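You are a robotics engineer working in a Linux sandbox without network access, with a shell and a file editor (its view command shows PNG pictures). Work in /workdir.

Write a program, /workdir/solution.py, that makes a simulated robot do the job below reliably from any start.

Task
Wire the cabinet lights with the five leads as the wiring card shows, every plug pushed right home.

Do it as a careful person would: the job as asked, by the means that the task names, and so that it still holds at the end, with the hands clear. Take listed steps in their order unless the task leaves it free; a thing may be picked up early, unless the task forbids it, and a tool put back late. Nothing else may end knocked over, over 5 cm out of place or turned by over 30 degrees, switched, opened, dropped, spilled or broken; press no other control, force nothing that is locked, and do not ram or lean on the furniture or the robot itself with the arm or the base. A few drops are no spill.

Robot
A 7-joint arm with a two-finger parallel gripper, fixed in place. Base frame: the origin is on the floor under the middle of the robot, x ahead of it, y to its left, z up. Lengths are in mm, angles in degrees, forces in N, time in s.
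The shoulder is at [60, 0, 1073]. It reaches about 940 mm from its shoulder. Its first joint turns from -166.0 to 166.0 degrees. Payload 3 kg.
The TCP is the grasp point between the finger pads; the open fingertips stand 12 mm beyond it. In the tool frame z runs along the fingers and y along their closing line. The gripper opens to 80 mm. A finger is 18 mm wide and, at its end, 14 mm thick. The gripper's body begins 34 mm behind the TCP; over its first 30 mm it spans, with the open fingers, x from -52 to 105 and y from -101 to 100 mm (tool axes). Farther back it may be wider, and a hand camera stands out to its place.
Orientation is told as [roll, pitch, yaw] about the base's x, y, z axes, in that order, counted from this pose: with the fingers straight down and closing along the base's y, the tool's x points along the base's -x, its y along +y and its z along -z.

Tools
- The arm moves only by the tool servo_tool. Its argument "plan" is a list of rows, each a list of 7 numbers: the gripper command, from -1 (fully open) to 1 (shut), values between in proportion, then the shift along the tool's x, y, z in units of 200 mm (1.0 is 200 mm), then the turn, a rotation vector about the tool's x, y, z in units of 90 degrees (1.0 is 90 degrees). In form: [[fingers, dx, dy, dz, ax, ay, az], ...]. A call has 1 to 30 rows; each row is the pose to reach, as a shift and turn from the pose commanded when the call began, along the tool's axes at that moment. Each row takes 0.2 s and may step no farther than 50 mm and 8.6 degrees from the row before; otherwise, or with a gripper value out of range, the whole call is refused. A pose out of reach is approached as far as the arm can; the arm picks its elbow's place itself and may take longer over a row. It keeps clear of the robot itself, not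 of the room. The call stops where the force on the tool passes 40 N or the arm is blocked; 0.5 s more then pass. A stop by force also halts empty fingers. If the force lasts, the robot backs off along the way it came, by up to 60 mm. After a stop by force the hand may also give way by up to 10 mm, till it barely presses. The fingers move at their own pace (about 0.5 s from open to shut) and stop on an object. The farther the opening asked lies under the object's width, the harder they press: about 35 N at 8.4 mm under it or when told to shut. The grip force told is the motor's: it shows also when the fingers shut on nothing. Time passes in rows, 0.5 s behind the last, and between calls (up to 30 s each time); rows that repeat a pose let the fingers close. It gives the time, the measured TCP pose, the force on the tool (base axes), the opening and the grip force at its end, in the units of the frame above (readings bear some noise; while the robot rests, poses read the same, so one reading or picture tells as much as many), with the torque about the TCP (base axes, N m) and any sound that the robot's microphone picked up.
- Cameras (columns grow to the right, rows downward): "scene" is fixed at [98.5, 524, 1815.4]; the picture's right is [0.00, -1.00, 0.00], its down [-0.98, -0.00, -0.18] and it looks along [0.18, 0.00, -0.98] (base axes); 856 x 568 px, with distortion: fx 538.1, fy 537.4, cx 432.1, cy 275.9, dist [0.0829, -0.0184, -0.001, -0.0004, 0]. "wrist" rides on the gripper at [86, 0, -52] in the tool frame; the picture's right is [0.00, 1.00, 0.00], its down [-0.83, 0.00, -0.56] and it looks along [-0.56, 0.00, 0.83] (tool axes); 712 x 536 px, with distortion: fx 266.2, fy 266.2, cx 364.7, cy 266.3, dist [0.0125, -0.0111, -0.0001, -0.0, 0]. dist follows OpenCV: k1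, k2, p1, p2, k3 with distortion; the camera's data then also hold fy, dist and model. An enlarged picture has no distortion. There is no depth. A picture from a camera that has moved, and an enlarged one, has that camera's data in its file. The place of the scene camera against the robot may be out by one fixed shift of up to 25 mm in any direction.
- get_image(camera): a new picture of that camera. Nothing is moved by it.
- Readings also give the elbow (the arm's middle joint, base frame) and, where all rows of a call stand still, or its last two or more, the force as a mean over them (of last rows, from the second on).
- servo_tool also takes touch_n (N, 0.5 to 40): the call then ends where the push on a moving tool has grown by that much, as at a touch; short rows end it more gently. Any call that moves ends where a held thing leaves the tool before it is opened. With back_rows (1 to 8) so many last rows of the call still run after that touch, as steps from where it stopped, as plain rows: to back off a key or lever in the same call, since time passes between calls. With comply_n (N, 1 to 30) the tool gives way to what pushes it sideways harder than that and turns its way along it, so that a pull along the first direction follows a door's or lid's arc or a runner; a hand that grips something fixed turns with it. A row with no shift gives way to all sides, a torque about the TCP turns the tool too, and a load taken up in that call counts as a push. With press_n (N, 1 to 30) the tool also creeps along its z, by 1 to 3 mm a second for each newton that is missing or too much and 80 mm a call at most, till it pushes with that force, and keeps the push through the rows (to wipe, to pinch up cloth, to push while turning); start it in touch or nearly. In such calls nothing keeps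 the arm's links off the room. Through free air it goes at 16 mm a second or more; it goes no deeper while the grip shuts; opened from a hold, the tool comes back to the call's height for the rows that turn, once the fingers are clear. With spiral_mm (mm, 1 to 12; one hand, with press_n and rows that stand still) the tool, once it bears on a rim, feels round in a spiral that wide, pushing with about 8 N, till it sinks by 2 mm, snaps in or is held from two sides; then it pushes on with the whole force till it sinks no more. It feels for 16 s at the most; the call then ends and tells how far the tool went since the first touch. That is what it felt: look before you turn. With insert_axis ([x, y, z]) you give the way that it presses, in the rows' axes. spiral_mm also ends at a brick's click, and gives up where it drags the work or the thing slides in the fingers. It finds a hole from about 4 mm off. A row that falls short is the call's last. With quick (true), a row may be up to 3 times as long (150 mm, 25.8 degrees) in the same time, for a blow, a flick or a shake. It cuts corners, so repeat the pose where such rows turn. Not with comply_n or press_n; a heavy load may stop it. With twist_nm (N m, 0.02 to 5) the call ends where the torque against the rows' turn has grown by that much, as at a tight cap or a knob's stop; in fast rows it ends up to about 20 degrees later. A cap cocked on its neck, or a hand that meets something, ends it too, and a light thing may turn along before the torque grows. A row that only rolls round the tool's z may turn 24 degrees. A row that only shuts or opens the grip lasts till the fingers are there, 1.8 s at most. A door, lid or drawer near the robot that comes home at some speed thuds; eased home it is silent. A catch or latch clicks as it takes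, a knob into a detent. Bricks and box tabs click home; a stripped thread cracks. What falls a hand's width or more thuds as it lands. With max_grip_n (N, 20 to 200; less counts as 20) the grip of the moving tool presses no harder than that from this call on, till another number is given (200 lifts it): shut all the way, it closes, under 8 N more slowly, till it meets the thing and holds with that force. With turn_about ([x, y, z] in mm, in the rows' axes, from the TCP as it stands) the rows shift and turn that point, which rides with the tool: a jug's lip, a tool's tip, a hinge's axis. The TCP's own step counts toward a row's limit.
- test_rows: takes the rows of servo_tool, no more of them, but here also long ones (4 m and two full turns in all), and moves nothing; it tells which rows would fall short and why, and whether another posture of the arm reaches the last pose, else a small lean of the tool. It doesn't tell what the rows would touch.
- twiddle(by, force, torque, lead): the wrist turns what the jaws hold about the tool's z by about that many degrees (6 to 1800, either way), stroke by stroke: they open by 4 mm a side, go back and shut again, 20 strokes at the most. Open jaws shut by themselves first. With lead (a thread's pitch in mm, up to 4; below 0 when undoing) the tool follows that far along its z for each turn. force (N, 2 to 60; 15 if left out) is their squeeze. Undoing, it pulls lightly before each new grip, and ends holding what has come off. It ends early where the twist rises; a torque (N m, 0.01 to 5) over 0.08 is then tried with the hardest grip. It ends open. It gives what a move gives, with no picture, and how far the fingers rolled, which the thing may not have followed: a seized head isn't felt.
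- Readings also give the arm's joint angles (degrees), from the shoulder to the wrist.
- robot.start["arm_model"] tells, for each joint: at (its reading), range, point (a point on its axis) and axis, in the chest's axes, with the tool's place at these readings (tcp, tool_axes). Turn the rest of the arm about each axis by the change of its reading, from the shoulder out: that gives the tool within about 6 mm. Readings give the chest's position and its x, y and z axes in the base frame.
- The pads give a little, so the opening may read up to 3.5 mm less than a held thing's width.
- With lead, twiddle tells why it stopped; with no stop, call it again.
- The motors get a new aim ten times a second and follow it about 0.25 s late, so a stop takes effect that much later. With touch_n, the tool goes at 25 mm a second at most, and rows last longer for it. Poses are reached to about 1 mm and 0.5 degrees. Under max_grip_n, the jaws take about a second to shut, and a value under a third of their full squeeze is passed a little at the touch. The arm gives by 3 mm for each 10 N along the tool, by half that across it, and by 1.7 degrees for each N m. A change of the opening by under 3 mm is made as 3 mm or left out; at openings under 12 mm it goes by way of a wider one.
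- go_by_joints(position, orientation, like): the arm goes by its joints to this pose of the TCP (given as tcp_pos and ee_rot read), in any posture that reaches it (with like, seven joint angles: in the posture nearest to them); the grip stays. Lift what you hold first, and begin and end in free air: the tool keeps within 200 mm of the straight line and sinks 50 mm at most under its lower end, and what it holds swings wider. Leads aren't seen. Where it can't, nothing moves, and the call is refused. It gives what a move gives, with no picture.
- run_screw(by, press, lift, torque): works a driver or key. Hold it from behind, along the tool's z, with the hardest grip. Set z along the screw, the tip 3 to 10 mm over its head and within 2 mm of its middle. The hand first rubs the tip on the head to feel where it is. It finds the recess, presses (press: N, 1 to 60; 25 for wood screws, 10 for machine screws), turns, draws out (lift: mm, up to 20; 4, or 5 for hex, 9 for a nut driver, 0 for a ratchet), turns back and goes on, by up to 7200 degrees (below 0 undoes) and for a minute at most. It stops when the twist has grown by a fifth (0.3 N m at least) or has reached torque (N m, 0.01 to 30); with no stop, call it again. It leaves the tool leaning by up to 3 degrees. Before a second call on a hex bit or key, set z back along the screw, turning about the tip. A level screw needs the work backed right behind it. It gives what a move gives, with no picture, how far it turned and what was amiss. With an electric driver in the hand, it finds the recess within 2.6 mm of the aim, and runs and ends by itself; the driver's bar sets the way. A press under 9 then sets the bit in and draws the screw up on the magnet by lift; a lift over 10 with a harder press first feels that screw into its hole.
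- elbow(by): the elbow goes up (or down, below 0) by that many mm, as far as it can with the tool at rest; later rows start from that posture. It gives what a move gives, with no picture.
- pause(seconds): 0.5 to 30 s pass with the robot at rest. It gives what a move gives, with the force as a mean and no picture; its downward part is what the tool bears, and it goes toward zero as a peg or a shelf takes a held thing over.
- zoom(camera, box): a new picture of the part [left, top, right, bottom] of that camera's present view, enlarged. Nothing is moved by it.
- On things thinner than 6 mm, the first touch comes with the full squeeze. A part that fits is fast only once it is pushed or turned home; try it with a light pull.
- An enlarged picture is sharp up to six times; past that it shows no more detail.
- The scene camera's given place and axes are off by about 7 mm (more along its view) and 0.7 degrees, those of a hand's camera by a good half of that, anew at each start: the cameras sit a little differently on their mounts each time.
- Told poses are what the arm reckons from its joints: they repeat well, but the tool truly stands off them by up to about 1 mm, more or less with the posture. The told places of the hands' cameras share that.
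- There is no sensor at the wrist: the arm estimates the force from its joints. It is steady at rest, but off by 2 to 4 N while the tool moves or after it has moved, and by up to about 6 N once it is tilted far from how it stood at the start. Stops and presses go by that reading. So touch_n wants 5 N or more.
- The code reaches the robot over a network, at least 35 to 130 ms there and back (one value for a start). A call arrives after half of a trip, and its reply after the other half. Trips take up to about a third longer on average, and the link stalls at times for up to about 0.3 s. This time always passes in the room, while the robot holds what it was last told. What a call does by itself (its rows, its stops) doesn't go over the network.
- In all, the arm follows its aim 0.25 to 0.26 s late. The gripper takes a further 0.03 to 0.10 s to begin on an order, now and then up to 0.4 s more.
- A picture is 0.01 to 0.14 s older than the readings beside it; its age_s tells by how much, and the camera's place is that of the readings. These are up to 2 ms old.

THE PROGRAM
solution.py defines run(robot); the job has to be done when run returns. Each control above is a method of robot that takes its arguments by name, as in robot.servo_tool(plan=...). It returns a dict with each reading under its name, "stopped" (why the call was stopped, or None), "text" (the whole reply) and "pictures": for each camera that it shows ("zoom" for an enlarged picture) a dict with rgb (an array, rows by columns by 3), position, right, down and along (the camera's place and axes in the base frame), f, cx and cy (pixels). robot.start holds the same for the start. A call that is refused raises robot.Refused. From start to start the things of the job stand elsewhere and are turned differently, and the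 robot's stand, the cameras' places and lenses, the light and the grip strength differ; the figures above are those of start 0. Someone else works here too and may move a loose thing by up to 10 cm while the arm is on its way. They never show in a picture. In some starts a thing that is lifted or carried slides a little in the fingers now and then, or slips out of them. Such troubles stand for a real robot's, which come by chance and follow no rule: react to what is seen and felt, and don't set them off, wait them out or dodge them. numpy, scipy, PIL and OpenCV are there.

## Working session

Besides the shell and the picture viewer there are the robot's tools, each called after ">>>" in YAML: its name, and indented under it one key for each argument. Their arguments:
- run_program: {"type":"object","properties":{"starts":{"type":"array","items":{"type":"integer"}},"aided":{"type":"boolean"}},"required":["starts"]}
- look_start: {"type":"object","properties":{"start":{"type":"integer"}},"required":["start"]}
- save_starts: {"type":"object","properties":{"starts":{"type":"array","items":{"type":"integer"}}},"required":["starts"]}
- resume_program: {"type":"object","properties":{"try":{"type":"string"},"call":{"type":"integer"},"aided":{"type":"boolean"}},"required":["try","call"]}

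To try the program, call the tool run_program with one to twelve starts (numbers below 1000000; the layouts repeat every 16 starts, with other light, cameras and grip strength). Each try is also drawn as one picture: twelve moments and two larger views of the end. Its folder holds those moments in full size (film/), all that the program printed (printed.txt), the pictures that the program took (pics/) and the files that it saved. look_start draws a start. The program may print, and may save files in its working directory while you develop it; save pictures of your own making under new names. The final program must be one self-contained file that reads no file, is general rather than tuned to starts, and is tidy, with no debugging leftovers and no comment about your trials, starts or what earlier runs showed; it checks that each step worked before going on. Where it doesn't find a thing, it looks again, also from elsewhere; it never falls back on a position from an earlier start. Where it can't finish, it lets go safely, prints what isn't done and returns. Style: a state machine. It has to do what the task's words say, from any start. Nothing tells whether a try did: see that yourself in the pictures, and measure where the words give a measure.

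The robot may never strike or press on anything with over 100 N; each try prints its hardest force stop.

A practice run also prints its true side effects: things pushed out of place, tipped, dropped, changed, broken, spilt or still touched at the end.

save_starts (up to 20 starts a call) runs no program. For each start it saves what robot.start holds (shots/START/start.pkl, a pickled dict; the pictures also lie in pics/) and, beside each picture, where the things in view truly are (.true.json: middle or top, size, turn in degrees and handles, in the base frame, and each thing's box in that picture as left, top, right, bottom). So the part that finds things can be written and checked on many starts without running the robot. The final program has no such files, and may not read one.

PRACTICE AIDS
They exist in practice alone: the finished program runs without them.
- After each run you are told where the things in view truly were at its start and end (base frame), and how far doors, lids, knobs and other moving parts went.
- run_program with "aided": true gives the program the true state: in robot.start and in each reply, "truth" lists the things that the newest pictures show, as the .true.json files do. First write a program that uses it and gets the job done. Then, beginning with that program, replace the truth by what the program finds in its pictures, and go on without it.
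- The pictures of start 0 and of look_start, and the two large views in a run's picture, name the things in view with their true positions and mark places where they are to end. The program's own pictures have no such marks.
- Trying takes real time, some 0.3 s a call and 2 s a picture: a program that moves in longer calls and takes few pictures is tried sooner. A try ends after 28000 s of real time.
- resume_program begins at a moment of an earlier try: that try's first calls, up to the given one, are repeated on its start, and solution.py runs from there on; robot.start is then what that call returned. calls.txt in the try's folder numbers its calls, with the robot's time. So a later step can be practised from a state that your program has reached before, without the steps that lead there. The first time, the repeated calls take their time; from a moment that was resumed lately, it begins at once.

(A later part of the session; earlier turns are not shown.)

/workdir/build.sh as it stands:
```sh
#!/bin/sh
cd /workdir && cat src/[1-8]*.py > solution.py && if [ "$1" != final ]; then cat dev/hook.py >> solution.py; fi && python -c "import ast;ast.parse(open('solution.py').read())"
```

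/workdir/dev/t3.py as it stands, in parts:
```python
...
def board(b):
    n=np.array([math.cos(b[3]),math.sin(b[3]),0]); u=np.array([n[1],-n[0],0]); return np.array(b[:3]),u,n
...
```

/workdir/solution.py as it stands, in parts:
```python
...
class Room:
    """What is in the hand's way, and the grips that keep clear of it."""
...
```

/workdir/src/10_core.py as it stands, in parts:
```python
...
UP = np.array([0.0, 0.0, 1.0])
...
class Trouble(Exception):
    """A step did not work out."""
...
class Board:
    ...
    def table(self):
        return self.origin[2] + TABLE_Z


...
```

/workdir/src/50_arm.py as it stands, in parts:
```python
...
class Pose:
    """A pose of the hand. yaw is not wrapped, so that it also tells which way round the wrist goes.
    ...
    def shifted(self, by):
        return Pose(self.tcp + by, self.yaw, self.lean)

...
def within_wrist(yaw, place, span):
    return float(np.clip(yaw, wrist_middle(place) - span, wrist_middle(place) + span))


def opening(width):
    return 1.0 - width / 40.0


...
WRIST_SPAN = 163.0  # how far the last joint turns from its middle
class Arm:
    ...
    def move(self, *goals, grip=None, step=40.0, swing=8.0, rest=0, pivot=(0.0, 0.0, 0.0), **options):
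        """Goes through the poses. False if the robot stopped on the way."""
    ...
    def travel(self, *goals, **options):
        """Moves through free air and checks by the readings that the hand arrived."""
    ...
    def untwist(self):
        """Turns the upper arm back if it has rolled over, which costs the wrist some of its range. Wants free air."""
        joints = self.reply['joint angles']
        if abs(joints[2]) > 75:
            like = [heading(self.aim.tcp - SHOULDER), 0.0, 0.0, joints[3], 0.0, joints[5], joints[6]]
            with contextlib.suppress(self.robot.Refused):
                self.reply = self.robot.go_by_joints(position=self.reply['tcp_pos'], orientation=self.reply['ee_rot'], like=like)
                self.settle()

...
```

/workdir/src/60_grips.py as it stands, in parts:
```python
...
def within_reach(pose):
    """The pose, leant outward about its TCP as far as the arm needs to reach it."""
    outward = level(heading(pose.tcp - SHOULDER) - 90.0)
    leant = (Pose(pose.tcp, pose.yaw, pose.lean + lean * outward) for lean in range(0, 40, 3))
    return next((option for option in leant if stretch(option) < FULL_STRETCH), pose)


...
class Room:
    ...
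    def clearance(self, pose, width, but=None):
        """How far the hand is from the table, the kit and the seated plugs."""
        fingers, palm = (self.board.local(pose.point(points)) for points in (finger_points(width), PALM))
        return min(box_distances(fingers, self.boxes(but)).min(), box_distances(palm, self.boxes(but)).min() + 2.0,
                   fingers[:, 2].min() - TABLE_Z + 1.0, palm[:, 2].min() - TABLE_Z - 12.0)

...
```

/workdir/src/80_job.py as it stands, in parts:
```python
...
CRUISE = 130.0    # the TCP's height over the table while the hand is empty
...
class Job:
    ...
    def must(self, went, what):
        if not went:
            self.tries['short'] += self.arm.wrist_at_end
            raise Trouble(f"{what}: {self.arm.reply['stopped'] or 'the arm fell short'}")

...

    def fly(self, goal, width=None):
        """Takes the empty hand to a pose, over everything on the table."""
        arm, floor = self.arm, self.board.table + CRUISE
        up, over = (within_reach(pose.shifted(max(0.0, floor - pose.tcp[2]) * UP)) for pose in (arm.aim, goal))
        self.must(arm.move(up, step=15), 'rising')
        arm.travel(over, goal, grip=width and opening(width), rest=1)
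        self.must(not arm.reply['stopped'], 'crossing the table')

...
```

>>> resume_program:
  try: "026_start192007"
  call: 653

```text
start 192007: the program ran to its end; ended at 1138 s after 2 calls; force stops 0; side effects: none; picture: runs/028_start192007/film.png
truly, at the start (base frame, mm): red lead middle [59.0, 559.0, 743.0]; red plug middle [128.0, 552.0, 747.0], turned -121.0 degrees; red plug middle [98.0, 502.0, 747.0], turned -121.0 degrees; blue lead middle [153.0, 376.0, 743.0]; blue plug middle [220.0, 358.0, 747.0], turned -130.0 degrees; blue plug middle [183.0, 313.0, 747.0], turned -130.0 degrees; white lead middle [305.0, 460.0, 743.0]; white plug middle [374.0, 381.0, 747.0], turned -161.0 degrees; white plug middle [319.0, 362.0, 747.0], turned -161.0 degrees; white lead middle [435.0, 248.0, 743.0]; white plug middle [503.0, 172.0, 747.0], turned -155.0 degrees; white plug middle [450.0, 147.0, 747.0], turned -155.0 degrees; white lead middle [476.0, 26.0, 743.0]; white plug middle [578.0, 32.0, 747.0], turned -103.0 degrees; white plug middle [564.0, -25.0, 747.0], turned -103.0 degrees
truly, at the end (base frame, mm): red lead middle [209.0, 466.0, 756.0]; red plug middle [263.0, 539.0, 773.0], turned -45.0 degrees; red plug middle [227.0, 376.0, 749.0], turned -175.0 degrees; blue lead middle [329.0, 384.0, 767.0]; blue plug middle [348.0, 454.0, 773.0], turned -45.0 degrees; blue plug middle [399.0, 402.0, 773.0], turned -45.0 degrees; white lead middle [418.0, 256.0, 756.0]; white plug middle [426.0, 375.0, 773.0], turned -45.0 degrees; white plug middle [535.0, 266.0, 773.0], turned -46.0 degrees; white lead middle [461.0, 221.0, 756.0]; white plug middle [453.0, 348.0, 773.0], turned -45.0 degrees; white plug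 middle [591.0, 210.0, 773.0], turned -47.0 degrees; white lead middle [511.0, 187.0, 760.0]; white plug middle [480.0, 321.0, 773.0], turned -44.0 degrees; white plug middle [648.0, 153.0, 773.0], turned -45.0 degrees
[120.9, -35.4, -66.8, 116.0, -26.7, 98.0, 19.3] [405.8, 268.3, 1136.9] [0.1, 17.8, 44.9] [206.2, -96.1, 1349.1]
went [49.5, -10.2, -10.1, 117.7, -3.2, 90.1, -4.4] [85.9, 8.9, 1397.9] clock: 1137.6
tcp_pos: [406.1, 268.6, 1136.5]
ee_rot: [0.1, 17.8, 44.8]
wrist_force: [-0.3, 0.9, 0.3]
moment: [-0.22, 0.03, 0.12]
gripper_width: 19.9
finger_force: 0.1
joint angles: [49.5, -10.2, -10.1, 117.7, -3.2, 90.1, -4.4]
elbow: [85.9, 8.9, 1397.9]
chest position: [0.1, 0.1, 1073.2]
chest axes
```

```bash
cd /workdir && cp -r src dev/old/src_026 && python - <<'E'
import re
p='src/50_arm.py'; s=open(p).read()
s=s.replace('''        """Turns the upper arm back if it has rolled over, which costs the wrist some of its range. Wants free air."""
        joints = self.reply['joint angles']
        if abs(joints[2]) > 75:''','''        """Turns the upper arm back if it has rolled aside, which costs the joints some of their range. Wants free air."""
        joints = self.reply['joint angles']
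        if abs(joints[2]) > 40:''')
open(p,'w').write(s)
p='src/80_job.py'; s=open(p).read()
s=s.replace('''    def fly(self, goal, width=None):
        """Takes the empty hand to a pose, over everything on the table."""
        arm, floor = self.arm, self.board.table + CRUISE
        up, over = (within_reach(pose.shifted(max(0.0, floor - pose.tcp[2]) * UP)) for pose in (arm.aim, goal))
        self.must(arm.move(up, step=15), 'rising')
        arm.travel(over, goal, grip=width and opening(width), rest=1)
''','''    def rise(self, goal):
        """Takes the empty hand up. If a cable has caught on a finger, gives it slack, opens wider and turns."""
        arm, start = self.arm, self.arm.aim
        if goal.tcp[2] - start.tcp[2] < 2.0:
            return
        for width, spin in ((50, 0), (76, 0), (76, 60), (76, -60), (4, 0)):
            if arm.move(goal, step=5, touch_n=10):
                return
            self.checked.clear()
            slack = Pose(start.tcp, within_wrist(start.yaw + spin, start.tcp, WRIST_SPAN), start.lean)
            arm.move(start, step=5, touch_n=10)
            if min(self.room.clearance(pose, width) for pose in (start, slack)) > 2.0:
                arm.move(slack, grip=opening(width), rest=2, touch_n=10)
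        raise Trouble('a cable has caught on the fingers')

    def fly(self, goal, width=None):
        """Takes the empty hand to a pose, over everything on the table."""
        arm, floor = self.arm, self.board.table + CRUISE
        up, over = (within_reach(pose.shifted(max(0.0, floor - pose.tcp[2]) * UP)) for pose in (arm.aim, goal))
        self.rise(up)
        arm.travel(over, goal, grip=width and opening(width), rest=1)
''')
open(p,'w').write(s)
E
grep -n "self.room" src/80_job.py | head -5
```

```text
29:        self.rough = self.board = self.chart = self.room = None
82:            if min(self.room.clearance(pose, width) for pose in (start, slack)) > 2.0:
130:        grip = self.room.plug_grip(self.plug, self.socket)
212:        self.room = Room(board, self.seated, self.leads, WRIST_SPAN - 7.0 * min(self.tries['short'], 2))
239:        planner = Planner(self.room, self.chart, self.takeable)
```

```bash
cd /workdir && python - <<'E'
p='src/80_job.py'; s=open(p).read()
a=s.index('    def rise(self, goal):'); b=s.index('    def fly(self, goal')
s=s[:a]+'''    def rise(self, goal):
        """Takes the empty hand up. If a cable has caught on a finger, gives it slack, opens wider and turns."""
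        arm, start, room = self.arm, self.arm.aim, Room(self.board, self.seated, [])
        for width, spin in ((50, 0), (76, 60), (76, -60), (36, 0)):
            if arm.move(goal, step=5, touch_n=10):
                return
            self.checked.clear()
            arm.move(start, step=5, touch_n=10)
            turned = Pose(start.tcp, within_wrist(start.yaw + spin, start.tcp, WRIST_SPAN), start.lean)
            if min(room.clearance(pose, width) for pose in (start, turned)) > 2.0:
                arm.move(turned, grip=opening(width), rest=2, touch_n=10)
        raise Trouble('a cable has caught on the fingers')

'''+s[b:]
open(p,'w').write(s)
E
./build.sh && cat dev/fault.py >> solution.py && cat dev/brief.sh
```

```text
#!/bin/sh
for d in /workdir/runs/$1; do echo "== $(basename $d)"; grep -n "TROUBLE\|UNTWIST\|SLID\|left the\|TUG\|REPAIR\|MISSED\|NOCLICK\|RELOOK\|not done\|cpu\|Traceback\|Error\|thud\|gap .* None\|gap .* inf" $d/log.txt | sed 's/the force on the tool changed by as much as was asked.*/touch/; s/  */ /g' | cut -c1-${2:-190} | head -${3:-25}; done
```

>>> run_program:
  starts: [192004,192007,193001,193002,193005,193010]

```text
start 192004: the program ran to its end; ended at 1350 s after 718 calls; force stops 0; side effects: none; picture: runs/029_start192004/film.png
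truly, at the start (base frame, mm): red lead middle [38.0, 768.0, 743.0]; red plug middle [105.0, 751.0, 747.0], turned -129.0 degrees; red plug middle [69.0, 706.0, 747.0], turned -129.0 degrees; blue lead middle [204.0, 566.0, 743.0]; blue plug middle [273.0, 569.0, 747.0], turned -112.0 degrees; blue plug middle [252.0, 515.0, 747.0], turned -112.0 degrees; white lead middle [326.0, 593.0, 743.0]; white plug middle [403.0, 525.0, 747.0], turned -148.0 degrees; white plug middle [354.0, 495.0, 747.0], turned -148.0 degrees; white lead middle [341.0, 387.0, 743.0]; white plug middle [443.0, 389.0, 747.0], turned -105.0 degrees; white plug middle [428.0, 333.0, 747.0], turned -105.0 degrees; white lead middle [721.0, 312.0, 743.0]; white plug middle [822.0, 292.0, 747.0], turned -155.0 degrees; white plug middle [769.0, 268.0, 747.0], turned -155.0 degrees
truly, at the end (base frame, mm): red lead middle [248.0, 679.0, 767.0]; red plug middle [263.0, 751.0, 773.0], turned -45.0 degrees; red plug middle [319.0, 694.0, 773.0], turned -45.0 degrees; blue lead middle [329.0, 596.0, 767.0]; blue plug middle [348.0, 666.0, 773.0], turned -45.0 degrees; blue plug middle [399.0, 614.0, 773.0], turned -45.0 degrees; white lead middle [415.0, 472.0, 755.0]; white plug middle [426.0, 587.0, 773.0], turned -45.0 degrees; white plug middle [535.0, 479.0, 773.0], turned -45.0 degrees; white lead middle [514.0, 397.0, 756.0]; white plug middle [480.0, 534.0, 773.0], turned -44.0 degrees; white plug middle [648.0, 365.0, 773.0], turned -46.0 degrees; white lead middle [475.0, 462.0, 767.0]; white plug middle [453.0, 560.0, 773.0], turned -45.0 degrees; white plug middle [591.0, 422.0, 773.0], turned -46.0 degrees
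seated 10 surveys 42 recover 13 real 1868

start 192007: the program ran to its end; ended at 783 s after 430 calls; force stops 0; side effects: none; picture: runs/029_start192007/film.png
truly, at the start (base frame, mm): red lead middle [59.0, 559.0, 743.0]; red plug middle [128.0, 552.0, 747.0], turned -121.0 degrees; red plug middle [98.0, 502.0, 747.0], turned -121.0 degrees; blue lead middle [153.0, 376.0, 743.0]; blue plug middle [220.0, 358.0, 747.0], turned -130.0 degrees; blue plug middle [183.0, 313.0, 747.0], turned -130.0 degrees; white lead middle [305.0, 460.0, 743.0]; white plug middle [374.0, 381.0, 747.0], turned -161.0 degrees; white plug middle [319.0, 362.0, 747.0], turned -161.0 degrees; white lead middle [435.0, 248.0, 743.0]; white plug middle [503.0, 172.0, 747.0], turned -155.0 degrees; white plug middle [450.0, 147.0, 747.0], turned -155.0 degrees; white lead middle [476.0, 26.0, 743.0]; white plug middle [578.0, 32.0, 747.0], turned -103.0 degrees; white plug middle [564.0, -25.0, 747.0], turned -103.0 degrees
truly, at the end (base frame, mm): red lead middle [248.0, 467.0, 766.0]; red plug middle [263.0, 539.0, 773.0], turned -45.0 degrees; red plug middle [319.0, 482.0, 773.0], turned -45.0 degrees; blue lead middle [330.0, 384.0, 767.0]; blue plug middle [348.0, 454.0, 773.0], turned -45.0 degrees; blue plug middle [399.0, 402.0, 773.0], turned -45.0 degrees; white lead middle [419.0, 255.0, 756.0]; white plug middle [426.0, 375.0, 773.0], turned -45.0 degrees; white plug middle [535.0, 266.0, 773.0], turned -45.0 degrees; white lead middle [474.0, 216.0, 756.0]; white plug middle [453.0, 348.0, 773.0], turned -44.0 degrees; white plug middle [591.0, 210.0, 773.0], turned -45.0 degrees; white lead middle [509.0, 193.0, 759.0]; white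 plug middle [480.0, 321.0, 773.0], turned -45.0 degrees; white plug middle [648.0, 153.0, 773.0], turned -45.0 degrees
seated 10 surveys 20 recover 6 real 1120

start 193001: the program ran to its end; ended at 750 s after 387 calls; force stops 0; side effects: none; picture: runs/029_start193001/film.png
truly, at the start (base frame, mm): red lead middle [81.0, 626.0, 743.0]; red plug middle [147.0, 605.0, 747.0], turned -133.0 degrees; red plug middle [107.0, 562.0, 747.0], turned -133.0 degrees; blue lead middle [255.0, 492.0, 743.0]; blue plug middle [319.0, 464.0, 747.0], turned -139.0 degrees; blue plug middle [275.0, 425.0, 747.0], turned -139.0 degrees; white lead middle [328.0, 521.0, 743.0]; white plug middle [419.0, 475.0, 747.0], turned -134.0 degrees; white plug middle [379.0, 433.0, 747.0], turned -134.0 degrees; white lead middle [470.0, 284.0, 743.0]; white plug middle [572.0, 285.0, 747.0], turned -106.0 degrees; white plug middle [556.0, 230.0, 747.0], turned -106.0 degrees; white lead middle [765.0, 211.0, 744.0]; white plug middle [855.0, 194.0, 747.0], turned -168.0 degrees; white plug middle [798.0, 182.0, 747.0], turned -168.0 degrees
truly, at the end (base frame, mm): red lead middle [310.0, 603.0, 758.0]; red plug middle [355.0, 588.0, 773.0], turned -45.0 degrees; red plug middle [298.0, 645.0, 773.0], turned -45.0 degrees; blue lead middle [365.0, 490.0, 767.0]; blue plug middle [383.0, 560.0, 773.0], turned -45.0 degrees; blue plug middle [435.0, 508.0, 773.0], turned -45.0 degrees; white lead middle [452.0, 364.0, 756.0]; white plug middle [462.0, 481.0, 773.0], turned -45.0 degrees; white plug middle [571.0, 372.0, 773.0], turned -43.0 degrees; white lead middle [498.0, 328.0, 755.0]; white plug middle [488.0, 454.0, 773.0], turned -45.0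 degrees; white plug middle [627.0, 316.0, 773.0], turned -45.0 degrees; white lead middle [557.0, 292.0, 761.0]; white plug middle [515.0, 427.0, 773.0], turned -44.0 degrees; white plug middle [683.0, 259.0, 773.0], turned -45.0 degrees
seated 10 surveys 19 recover 5 real 1022

start 193002: the program ran to its end; ended at 830 s after 434 calls; force stops 0; side effects: none; picture: runs/029_start193002/film.png
truly, at the start (base frame, mm): red lead middle [215.0, 769.0, 743.0]; red plug middle [268.0, 725.0, 747.0], turned -155.0 degrees; red plug middle [216.0, 700.0, 747.0], turned -155.0 degrees; blue lead middle [257.0, 492.0, 743.0]; blue plug middle [325.0, 477.0, 747.0], turned -127.0 degrees; blue plug middle [289.0, 431.0, 747.0], turned -127.0 degrees; white lead middle [399.0, 564.0, 743.0]; white plug middle [475.0, 496.0, 747.0], turned -149.0 degrees; white plug middle [425.0, 466.0, 747.0], turned -149.0 degrees; white lead middle [554.0, 392.0, 743.0]; white plug middle [602.0, 302.0, 747.0], turned -169.0 degrees; white plug middle [545.0, 291.0, 747.0], turned -169.0 degrees; white lead middle [672.0, 244.0, 743.0]; white plug middle [769.0, 212.0, 747.0], turned -125.0 degrees; white plug middle [735.0, 164.0, 747.0], turned -125.0 degrees
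truly, at the end (base frame, mm): red lead middle [377.0, 574.0, 760.0]; red plug middle [369.0, 645.0, 773.0], turned 135.0 degrees; red plug middle [425.0, 588.0, 773.0], turned -45.0 degrees; blue lead middle [435.0, 490.0, 767.0]; blue plug middle [454.0, 560.0, 773.0], turned -45.0 degrees; blue plug middle [505.0, 508.0, 773.0], turned -45.0 degrees; white lead middle [567.0, 336.0, 760.0]; white plug middle [698.0, 316.0, 773.0], turned -45.0 degrees; white plug middle [559.0, 454.0, 773.0], turned -45.0 degrees; white lead middle [515.0, 382.0, 752.0]; white plug middle [532.0, 481.0, 773.0], turned -45.0 degrees; white plug middle [640.0, 372.0, 773.0], turned -47.0 degrees; white lead middle [635.0, 309.0, 769.0]; white plug middle [586.0, 427.0, 773.0], turned -44.0 degrees; white plug middle [754.0, 259.0, 773.0], turned 135.0 degrees
seated 10 surveys 22 recover 7 real 1164

start 193005: the program ran to its end; ended at 693 s after 377 calls; force stops 0; side effects: none; picture: runs/029_start193005/film.png
truly, at the start (base frame, mm): red lead middle [203.0, 793.0, 743.0]; red plug middle [256.0, 749.0, 747.0], turned -155.0 degrees; red plug middle [204.0, 724.0, 747.0], turned -155.0 degrees; blue lead middle [288.0, 675.0, 743.0]; blue plug middle [357.0, 684.0, 747.0], turned -108.0 degrees; blue plug middle [339.0, 629.0, 747.0], turned -108.0 degrees; white lead middle [383.0, 573.0, 743.0]; white plug middle [484.0, 560.0, 747.0], turned -114.0 degrees; white plug middle [461.0, 507.0, 747.0], turned -114.0 degrees; white lead middle [545.0, 443.0, 743.0]; white plug middle [602.0, 359.0, 747.0], turned -163.0 degrees; white plug middle [547.0, 342.0, 747.0], turned -163.0 degrees; white lead middle [788.0, 285.0, 743.0]; white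 plug middle [888.0, 281.0, 747.0], turned -156.0 degrees; white plug middle [835.0, 257.0, 747.0], turned -156.0 degrees
truly, at the end (base frame, mm): red lead middle [354.0, 644.0, 767.0]; red plug middle [369.0, 715.0, 773.0], turned -45.0 degrees; red plug middle [425.0, 659.0, 773.0], turned -45.0 degrees; blue lead middle [435.0, 561.0, 767.0]; blue plug middle [454.0, 631.0, 773.0], turned -45.0 degrees; blue plug middle [505.0, 579.0, 773.0], turned -45.0 degrees; white lead middle [522.0, 434.0, 757.0]; white plug middle [532.0, 552.0, 773.0], turned -45.0 degrees; white plug middle [641.0, 443.0, 773.0], turned -45.0 degrees; white lead middle [569.0, 397.0, 755.0]; white plug middle [559.0, 525.0, 773.0], turned -45.0 degrees; white plug middle [698.0, 387.0, 773.0], turned -45.0 degrees; white lead middle [635.0, 364.0, 761.0]; white plug middle [586.0, 498.0, 773.0], turned -45.0 degrees; white plug middle [754.0, 330.0, 774.0], turned -45.0 degrees
seated 10 surveys 20 recover 7 real 951

start 193010: the program ran to its end; ended at 746 s after 424 calls; force stops 0; side effects: none; picture: runs/029_start193010/film.png
truly, at the start (base frame, mm): red lead middle [80.0, 776.0, 743.0]; red plug middle [143.0, 748.0, 747.0], turned -139.0 degrees; red plug middle [100.0, 710.0, 747.0], turned -138.0 degrees; blue lead middle [212.0, 679.0, 743.0]; blue plug middle [262.0, 630.0, 747.0], turned -159.0 degrees; blue plug middle [208.0, 609.0, 747.0], turned -159.0 degrees; white lead middle [270.0, 567.0, 743.0]; white plug middle [363.0, 537.0, 747.0], turned -120.0 degrees; white plug middle [334.0, 487.0, 747.0], turned -120.0 degrees; white lead middle [367.0, 337.0, 743.0]; white plug middle [462.0, 299.0, 747.0], turned -128.0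 degrees; white plug middle [426.0, 254.0, 747.0], turned -128.0 degrees; white lead middle [601.0, 293.0, 743.0]; white plug middle [658.0, 207.0, 747.0], turned -164.0 degrees; white plug middle [602.0, 192.0, 747.0], turned -164.0 degrees
truly, at the end (base frame, mm): red lead middle [249.0, 608.0, 770.0]; red plug middle [263.0, 680.0, 773.0], turned -45.0 degrees; red plug middle [319.0, 624.0, 773.0], turned -45.0 degrees; blue lead middle [341.0, 523.0, 759.0]; blue plug middle [348.0, 595.0, 773.0], turned -42.0 degrees; blue plug middle [399.0, 544.0, 773.0], turned -45.0 degrees; white lead middle [458.0, 369.0, 762.0]; white plug middle [453.0, 490.0, 773.0], turned -45.0 degrees; white plug middle [592.0, 351.0, 773.0], turned -45.0 degrees; white lead middle [430.0, 389.0, 759.0]; white plug middle [427.0, 516.0, 773.0], turned -42.0 degrees; white plug middle [535.0, 407.0, 774.0], turned -45.0 degrees; white lead middle [511.0, 326.0, 764.0]; white plug middle [480.0, 463.0, 773.0], turned -44.0 degrees; white plug middle [648.0, 295.0, 773.0], turned -45.0 degrees
seated 10 surveys 21 recover 7 real 1056
```

```bash
cd /workdir && dev/brief.sh '029_*' 170 70 | grep -v "RELOOK\|cpu" | head -170; cd dev && cat ends.py && python ends.py '029_*'
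```

```text
== 029_start192004
44: TROUBLE carry Trouble('carrying: INJECTED slip')
48: UNTWIST [53.0, 18.8, 0.9, 81.3, 2.5, 98.0, 9.1] [401.7, 483.1, 1135.9] {'position': [401.9, 482.8, 1135.7], 'orientation': [0.0, 18.1, 44.9], 'like': [54.660609551560
109: TROUBLE carry Trouble('carrying: INJECTED slip')
171: TROUBLE carry Trouble('carrying: INJECTED slip')
181: TUG white [[499.0, -117.0, 0.0], [469.0, -207.0, 50.0]] c6.7
187: UNTWIST [52.5, 18.9, 1.4, 81.0, 2.4, 98.2, 9.0] [402.7, 482.5, 1136.5] {'position': [403.1, 482.3, 1136.4], 'orientation': [0.0, 18.1, 44.7], 'like': [54.66060955156
192: TUG white [[463.0, -157.0, 0.0], [553.0, -187.0, 0.0]] c6.7
196: TROUBLE tug Trouble("coming down: stopped in row 5: touch
204: TUG white [[491.0, -154.0, 0.0], [461.0, -214.0, 50.0]] c6.9
214: TUG white [[462.0, -175.0, 0.0], [522.0, -205.0, -50.0]] c7.2
227: TROUBLE survey Trouble('a cable has caught on the fingers')
235: TUG white [[499.0, -190.0, 0.0], [559.0, -190.0, -50.0]] c8.5
239: TROUBLE tug Trouble("coming down: stopped in row 5: touch
247: TUG white [[504.0, -142.0, 0.0], [504.0, -172.0, 50.0]] c7.7
300: TUG white [[504.0, -141.0, 0.0], [504.0, -171.0, 50.0]] c9.6
309: TUG white [[539.0, -181.0, 0.0], [479.0, -211.0, 50.0]] c9.1
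313: TROUBLE tug Trouble("coming down: stopped in row 6: touch
320: TUG white [[513.0, -183.0, 0.0], [453.0, -213.0, 50.0]] c8.7
328: TUG white [[467.0, -190.0, 0.0], [587.0, -190.0, 0.0]] c7.3
339: TUG white [[538.0, -122.0, 0.0], [508.0, -182.0, 0.0]] c1.8
348: TUG white [[559.0, -177.0, 0.0], [559.0, -207.0, 50.0]] c3.6
352: TROUBLE tug Trouble("coming down: stopped in row 5: touch
366: TROUBLE carry Trouble('carrying: INJECTED slip')
414: TUG white [[531.0, -130.0, 0.0], [531.0, -190.0, 0.0]] c4.5
422: TUG white [[574.0, -170.0, 0.0], [544.0, -200.0, 50.0]] c3.2
426: TROUBLE tug Trouble("coming down: stopped in row 5: touch
432: TUG white [[536.0, -144.0, 0.0], [506.0, -204.0, 0.0]] c4.9
436: TROUBLE tug Trouble("coming down: stopped in row 5: touch
442: TUG white [[530.0, -138.0, 0.0], [500.0, -198.0, 0.0]] c8.3
451: TUG white [[520.0, -139.0, 0.0], [520.0, -199.0, 0.0]] c8.0
459: TUG white [[581.0, -143.0, 0.0], [581.0, -173.0, 50.0]] c2.5
463: TROUBLE tug Trouble("coming down: stopped in row 5: touch
470: REPAIR stuck -> survey False
475: REPAIR stuck -> unplug [[467.0, -47.0, 0.0], [527.0, -167.0, 0.0]]
491: TROUBLE carry Trouble('carrying: INJECTED slip')
519: REPAIR stuck -> unplug [[466.0, -46.0, 0.0], [616.0, -136.0, 0.0]]
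540: depth 0.5 False F [0.6, 2.3, 0.9] MISSED 
558: REPAIR stuck -> unplug [[466.0, -46.0, 0.0], [646.0, -136.0, 0.0]]
600: depth -0.3 False F [0.9, 1.1, 0.4] MISSED 
== 029_start192007
25: depth 0.6 False F [-2.9, 1.5, 1.7] MISSED 
39: UNTWIST [34.0, -9.8, 4.5, 117.3, -1.1, 90.3, -5.7] [405.6, 270.6, 1137.7] {'position': [405.7, 270.9, 1137.3], 'orientation': [-0.1, 17.9, 44.3], 'like': [37.94210999
53: TROUBLE carry Trouble('carrying: INJECTED slip')
63: TUG white [[347.0, -82.0, 0.0], [347.0, -142.0, 0.0]] c1.5
109: depth 0.2 False F [0.6, 0.5, 2.4] MISSED 
134: TROUBLE carry Trouble('carrying: INJECTED slip')
145: TUG white [[406.0, -146.0, 0.0], [316.0, -176.0, 50.0]] c14.6
150: TROUBLE tug Trouble('the fingers closed to 0.7 mm')
161: TUG white [[373.0, -159.0, 0.0], [223.0, -129.0, 0.0]] c15.4
184: depth 1.3 False F [0.1, 0.6, 1.6] MISSED 
231: TROUBLE carry Trouble('carrying: INJECTED slip')
251: depth 1.0 False F [-0.4, -0.2, 2.1] MISSED 
289: UNTWIST [45.8, -10.1, -6.4, 117.6, -2.7, 90.3, -5.0] [404.8, 269.5, 1137.7] {'position': [404.9, 269.7, 1137.4], 'orientation': [-0.2, 17.9, 44.8], 'like': [37.94210
301: TROUBLE carry Trouble('carrying: INJECTED slip')
308: TUG blue [[197.0, -75.0, 0.0], [167.0, -135.0, 0.0]] c2.3
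364: TROUBLE carry Trouble('carrying: INJECTED slip')
== 029_start193001
37: TUG white [[417.0, -104.0, 0.0], [387.0, -134.0, 0.0]] c1.0
55: TROUBLE carry Trouble('carrying: INJECTED slip')
88: TUG white [[635.0, -14.0, 0.0], [635.0, -134.0, 0.0]] c2.9
128: TROUBLE carry Trouble('carrying: INJECTED slip')
149: depth 0.7 False F [-0.4, -0.1, 0.2] MISSED 
197: TROUBLE carry Trouble('carrying: INJECTED slip')
213: held [-0.6, 0.0, 8.7] tip[-23.5, 0.0, 10.8] rot[45.0, 5.0, -2.0] s1.00 seen [-5.7, 3.1, 12.3] tip[-28.6, 2.3, 13.6] rot[45.0, 2.0, -3.0] s0.77 SLID
254: TROUBLE carry Trouble('carrying: INJECTED slip')
261: TUG blue [[196.0, -76.0, 0.0], [166.0, -136.0, 0.0]] c2.3
266: UNTWIST [44.9, 7.2, 0.0, 97.0, -0.2, 93.8, -0.5] [438.9, 376.3, 1138.3] {'position': [438.6, 376.0, 1138.0], 'orientation': [-0.1, 18.0, 45.3], 'like': [44.733014144
317: TROUBLE carry Trouble('carrying: INJECTED slip')
341: UNTWIST [44.7, 6.7, 0.1, 97.6, -0.2, 93.5, 0.1] [437.5, 374.2, 1138.6] {'position': [437.4, 374.0, 1138.2], 'orientation': [0.0, 17.7, 44.9], 'like': [44.73301414433
== 029_start193002
20: TROUBLE carry Trouble('carrying: INJECTED slip')
66: depth 1.0 False F [1.1, -0.2, 2.9] MISSED 
91: TROUBLE carry Trouble('carrying: INJECTED slip')
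95: UNTWIST [39.5, 17.7, 1.4, 82.5, -1.9, 97.8, -4.1] [509.5, 377.3, 1138.6] {'position': [509.4, 377.2, 1138.0], 'orientation': [-0.1, 17.9, 45.0], 'like': [40.034337281
113: depth 0.9 False F [0.6, 0.3, 1.6] MISSED 
137: TROUBLE pick Trouble('the fingers closed to 18.4 mm')
152: TROUBLE pick Trouble('the fingers closed to 18.4 mm')
162: TUG white [[344.0, -75.0, 0.0], [494.0, -165.0, 0.0]] c3.9
203: TROUBLE carry Trouble('carrying: INJECTED slip')
211: TUG white [[177.0, -144.0, 0.0], [27.0, -114.0, 50.0]] c4.4
220: TUG white [[36.0, -107.0, 0.0], [-114.0, -107.0, 0.0]] c3.8
229: TUG white [[183.0, -92.0, 0.0], [123.0, -92.0, 0.0]] c3.1
288: TROUBLE carry Trouble('carrying: INJECTED slip')
343: TROUBLE carry Trouble('carrying: INJECTED slip')
== 029_start193005
45: TROUBLE carry Trouble('carrying: INJECTED slip')
57: TROUBLE approach Trouble('the plug is not where it was')
70: TROUBLE approach Trouble('the plug is not where it was')
81: TUG white [[344.0, -85.0, 0.0], [374.0, -115.0, 0.0]] c1.3
115: TUG white [[601.0, -53.0, 0.0], [571.0, -203.0, 0.0]] c3.2
156: TROUBLE carry Trouble('carrying: INJECTED slip')
217: TROUBLE carry Trouble('carrying: INJECTED slip')
274: TROUBLE carry Trouble('carrying: INJECTED slip')
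329: TROUBLE carry Trouble('carrying: INJECTED slip')
== 029_start193010
32: UNTWIST [48.4, 7.4, 1.2, 97.0, 1.6, 93.4, 4.4] [402.7, 411.3, 1136.1] {'position': [402.9, 411.5, 1135.9], 'orientation': [0.2, 17.9, 45.0], 'like': [50.2074492343344
46: TROUBLE carry Trouble('carrying: INJECTED slip')
68: depth 0.0 False F [0.1, 0.4, 1.0] MISSED 
98: depth 1.2 False F [-1.3, 1.6, 0.5] MISSED 
125: TROUBLE carry Trouble('carrying: INJECTED slip')
130: UNTWIST [48.3, 7.8, 1.6, 96.6, 1.0, 93.7, 4.5] [403.1, 411.9, 1135.6] {'position': [403.5, 411.8, 1135.4], 'orientation': [0.0, 18.2, 45.3], 'like': [50.207449234334
148: depth 0.8 False F [-1.6, 0.1, -0.2] MISSED 
187: TUG white [[279.0, -162.0, 0.0], [279.0, -192.0, -50.0]] c5.1
203: TROUBLE carry Trouble('carrying: INJECTED slip')
211: TUG white [[331.0, -156.0, 0.0], [391.0, -156.0, -50.0]] c11.3
273: TROUBLE carry Trouble('carrying: INJECTED slip')
298: UNTWIST [48.7, 7.6, 0.9, 96.9, 1.5, 93.4, 4.6] [402.9, 411.8, 1135.0] {'position': [403.2, 411.6, 1135.2], 'orientation': [0.3, 17.7, 45.0], 'like': [50.207449234334
329: TROUBLE carry Trouble('carrying: INJECTED slip')
339: TROUBLE pick Trouble('there is no room for the fingers')
348: TROUBLE approach Trouble('there is no room for the fingers')
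355: TUG red [[71.0, -67.0, 0.0], [71.0, -157.0, 0.0]] c2.1
"""ends.py 'glob' : the last survey of each run"""
from lib import *
ims=[]
for d in sorted(glob.glob('/workdir/runs/'+sys.argv[1]),key=lambda s:int(s.split('start')[1])):
    f=sorted(glob.glob(d+'/*_survey.pkl'))[-1]
    s=load(f); ch=Map(s['views'][:2],s['board'],(-110,-250),(650,70),1.0)
    im=draw(ch,[])
    cv2.putText(im,d.split('/')[-1],(5,im.shape[0]-10),0,0.7,(0,255,255),2); ims.append(im)
cv2.imwrite('/workdir/dev/a.png',tile(ims,2,float(sys.argv[2]) if len(sys.argv)>2 else 1.0))
```

View /workdir/dev/a.png

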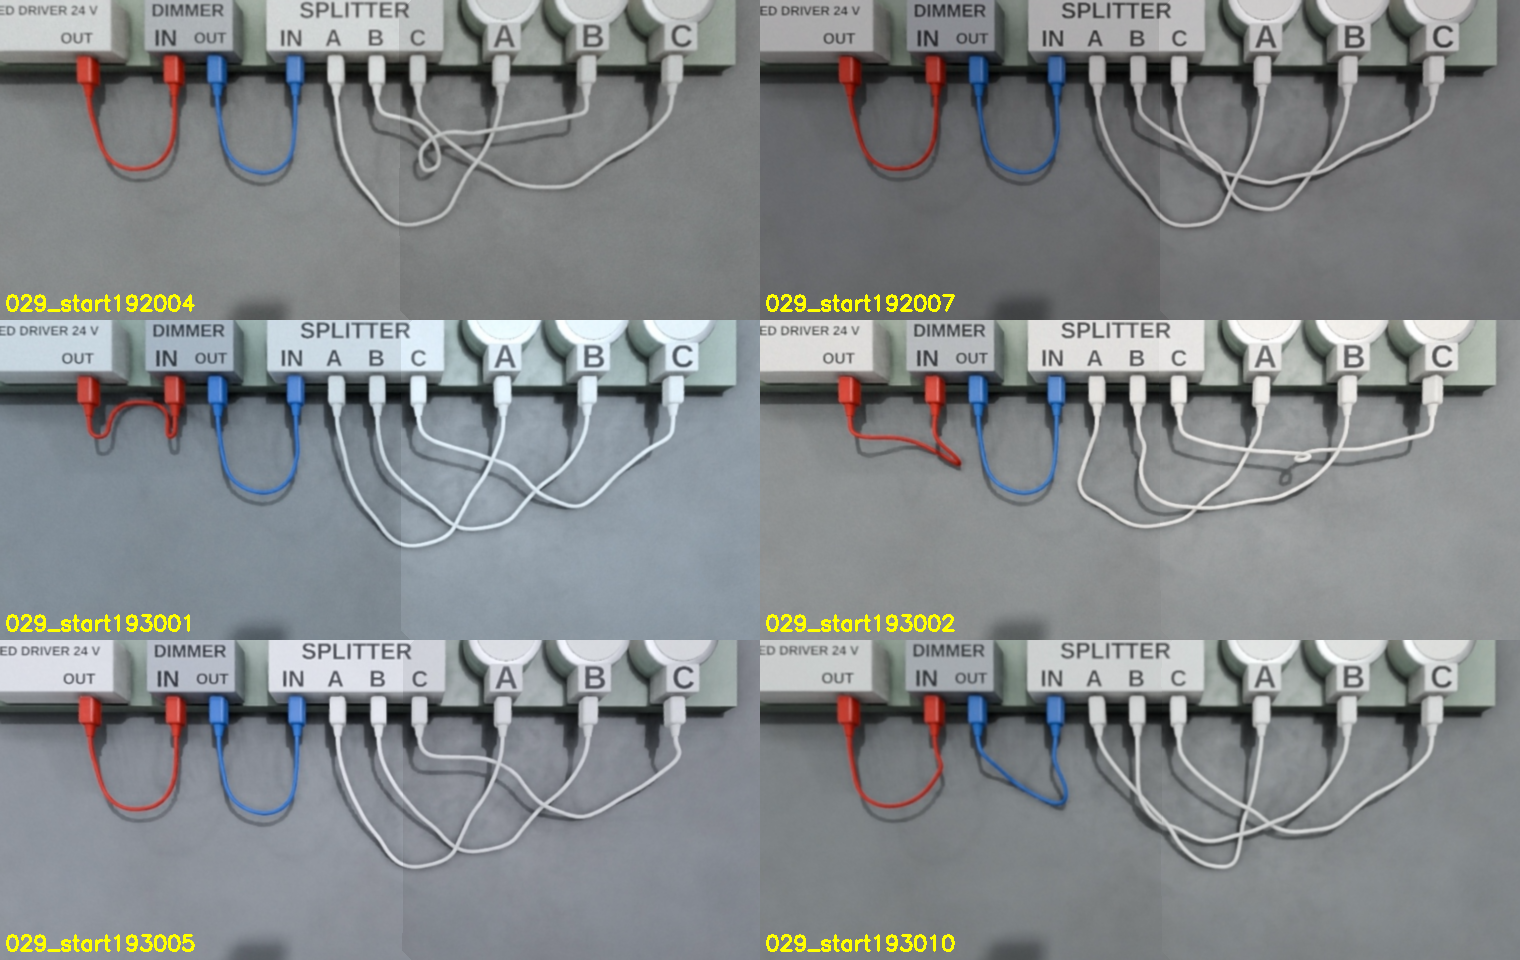

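```bash
cd /workdir && sed -n 210,236p runs/029_start192004/log.txt | cut -c1-200
```

```text
   lead c4 L168 r[-107.7, -181.9, -26.0] h8 d0 s0.86 | r[-114.6, -124.5, -26.0] h7 d0 s0.86
   lead c4 L171 b[134.7, -134.4, -26.0] h22 d0 s0.89 | b[157.5, -187.8, -26.0] h22 d0 s0.86
   lead c10 L312 w[456.3, -75.0, -26.0] h120 d-0 s0.69 | w[465.0, -13.0, 0.0] h90 d-0 s1.00 [light B]
#230 t=432 choose
   TUG white [[462.0, -175.0, 0.0], [522.0, -205.0, -50.0]] c7.2
#230 t=432 tug
   cable ([-2.0, 2.3, 0.0], -6.0)
   shut 2.8 18.9 [0.5, 0.8, 4.5] t 444.8
      #238 stopped=stopped in row 10: touch heard=None F=[3.1, 5.3, 0.2] w=2.8
#241 t=453 [43.0, 24.0, -8.0, 135.0, 10.0, 21.0, 26.0] survey
      #242 stopped=stopped in row 11: touch heard=None F=[5.5, 6.5, -2.7] w=14.7
      #244 stopped=stopped in row 1: touch heard=None F=[6.3, 11.1, 0.4] w=47.9
      #245 stopped=stopped in row 8: touch heard=None F=[5.5, 10.5, -2.7] w=47.9
      #247 stopped=stopped in row 2: touch heard=None F=[5.0, 12.8, -0.2] w=74.2
      #248 stopped=stopped in row 9: touch heard=None F=[5.1, 11.2, -2.2] w=74.5
      #250 stopped=stopped in row 5: touch heard=None F=[4.2, 5.9, -0.9] w=74.9
      #251 stopped=stopped in row 10: touch heard=None F=[5.2, 7.8, -3.2] w=74.9
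   TROUBLE survey Trouble('a cable has caught on the fingers')
   SAID survey: a cable has caught on the fingers
#253 t=478 recover
#253 t=478 [41.0, 26.0, -5.0, 132.0, 12.0, 18.0, 26.0] survey
   lead c4 L165 r[-114.6, -124.5, -26.0] h8 d0 s0.86 | r[-107.7, -181.9, -26.0] h8 d0 s0.86
   lead c4 L174 b[134.7, -134.4, -26.0] h22 d0 s0.89 | b[157.4, -187.8, -26.0] h22 d0 s0.87
   lead c10 L306 w[465.0, -13.0, 0.0] h90 d-0 s1.00 [light B] | w[469.1, -92.8, -26.0] h127 d-0 s0.59
#257 t=484 choose
   TUG white [[499.0, -190.0, 0.0], [559.0, -190.0, -50.0]] c8.5
#257 t=484 tug
```

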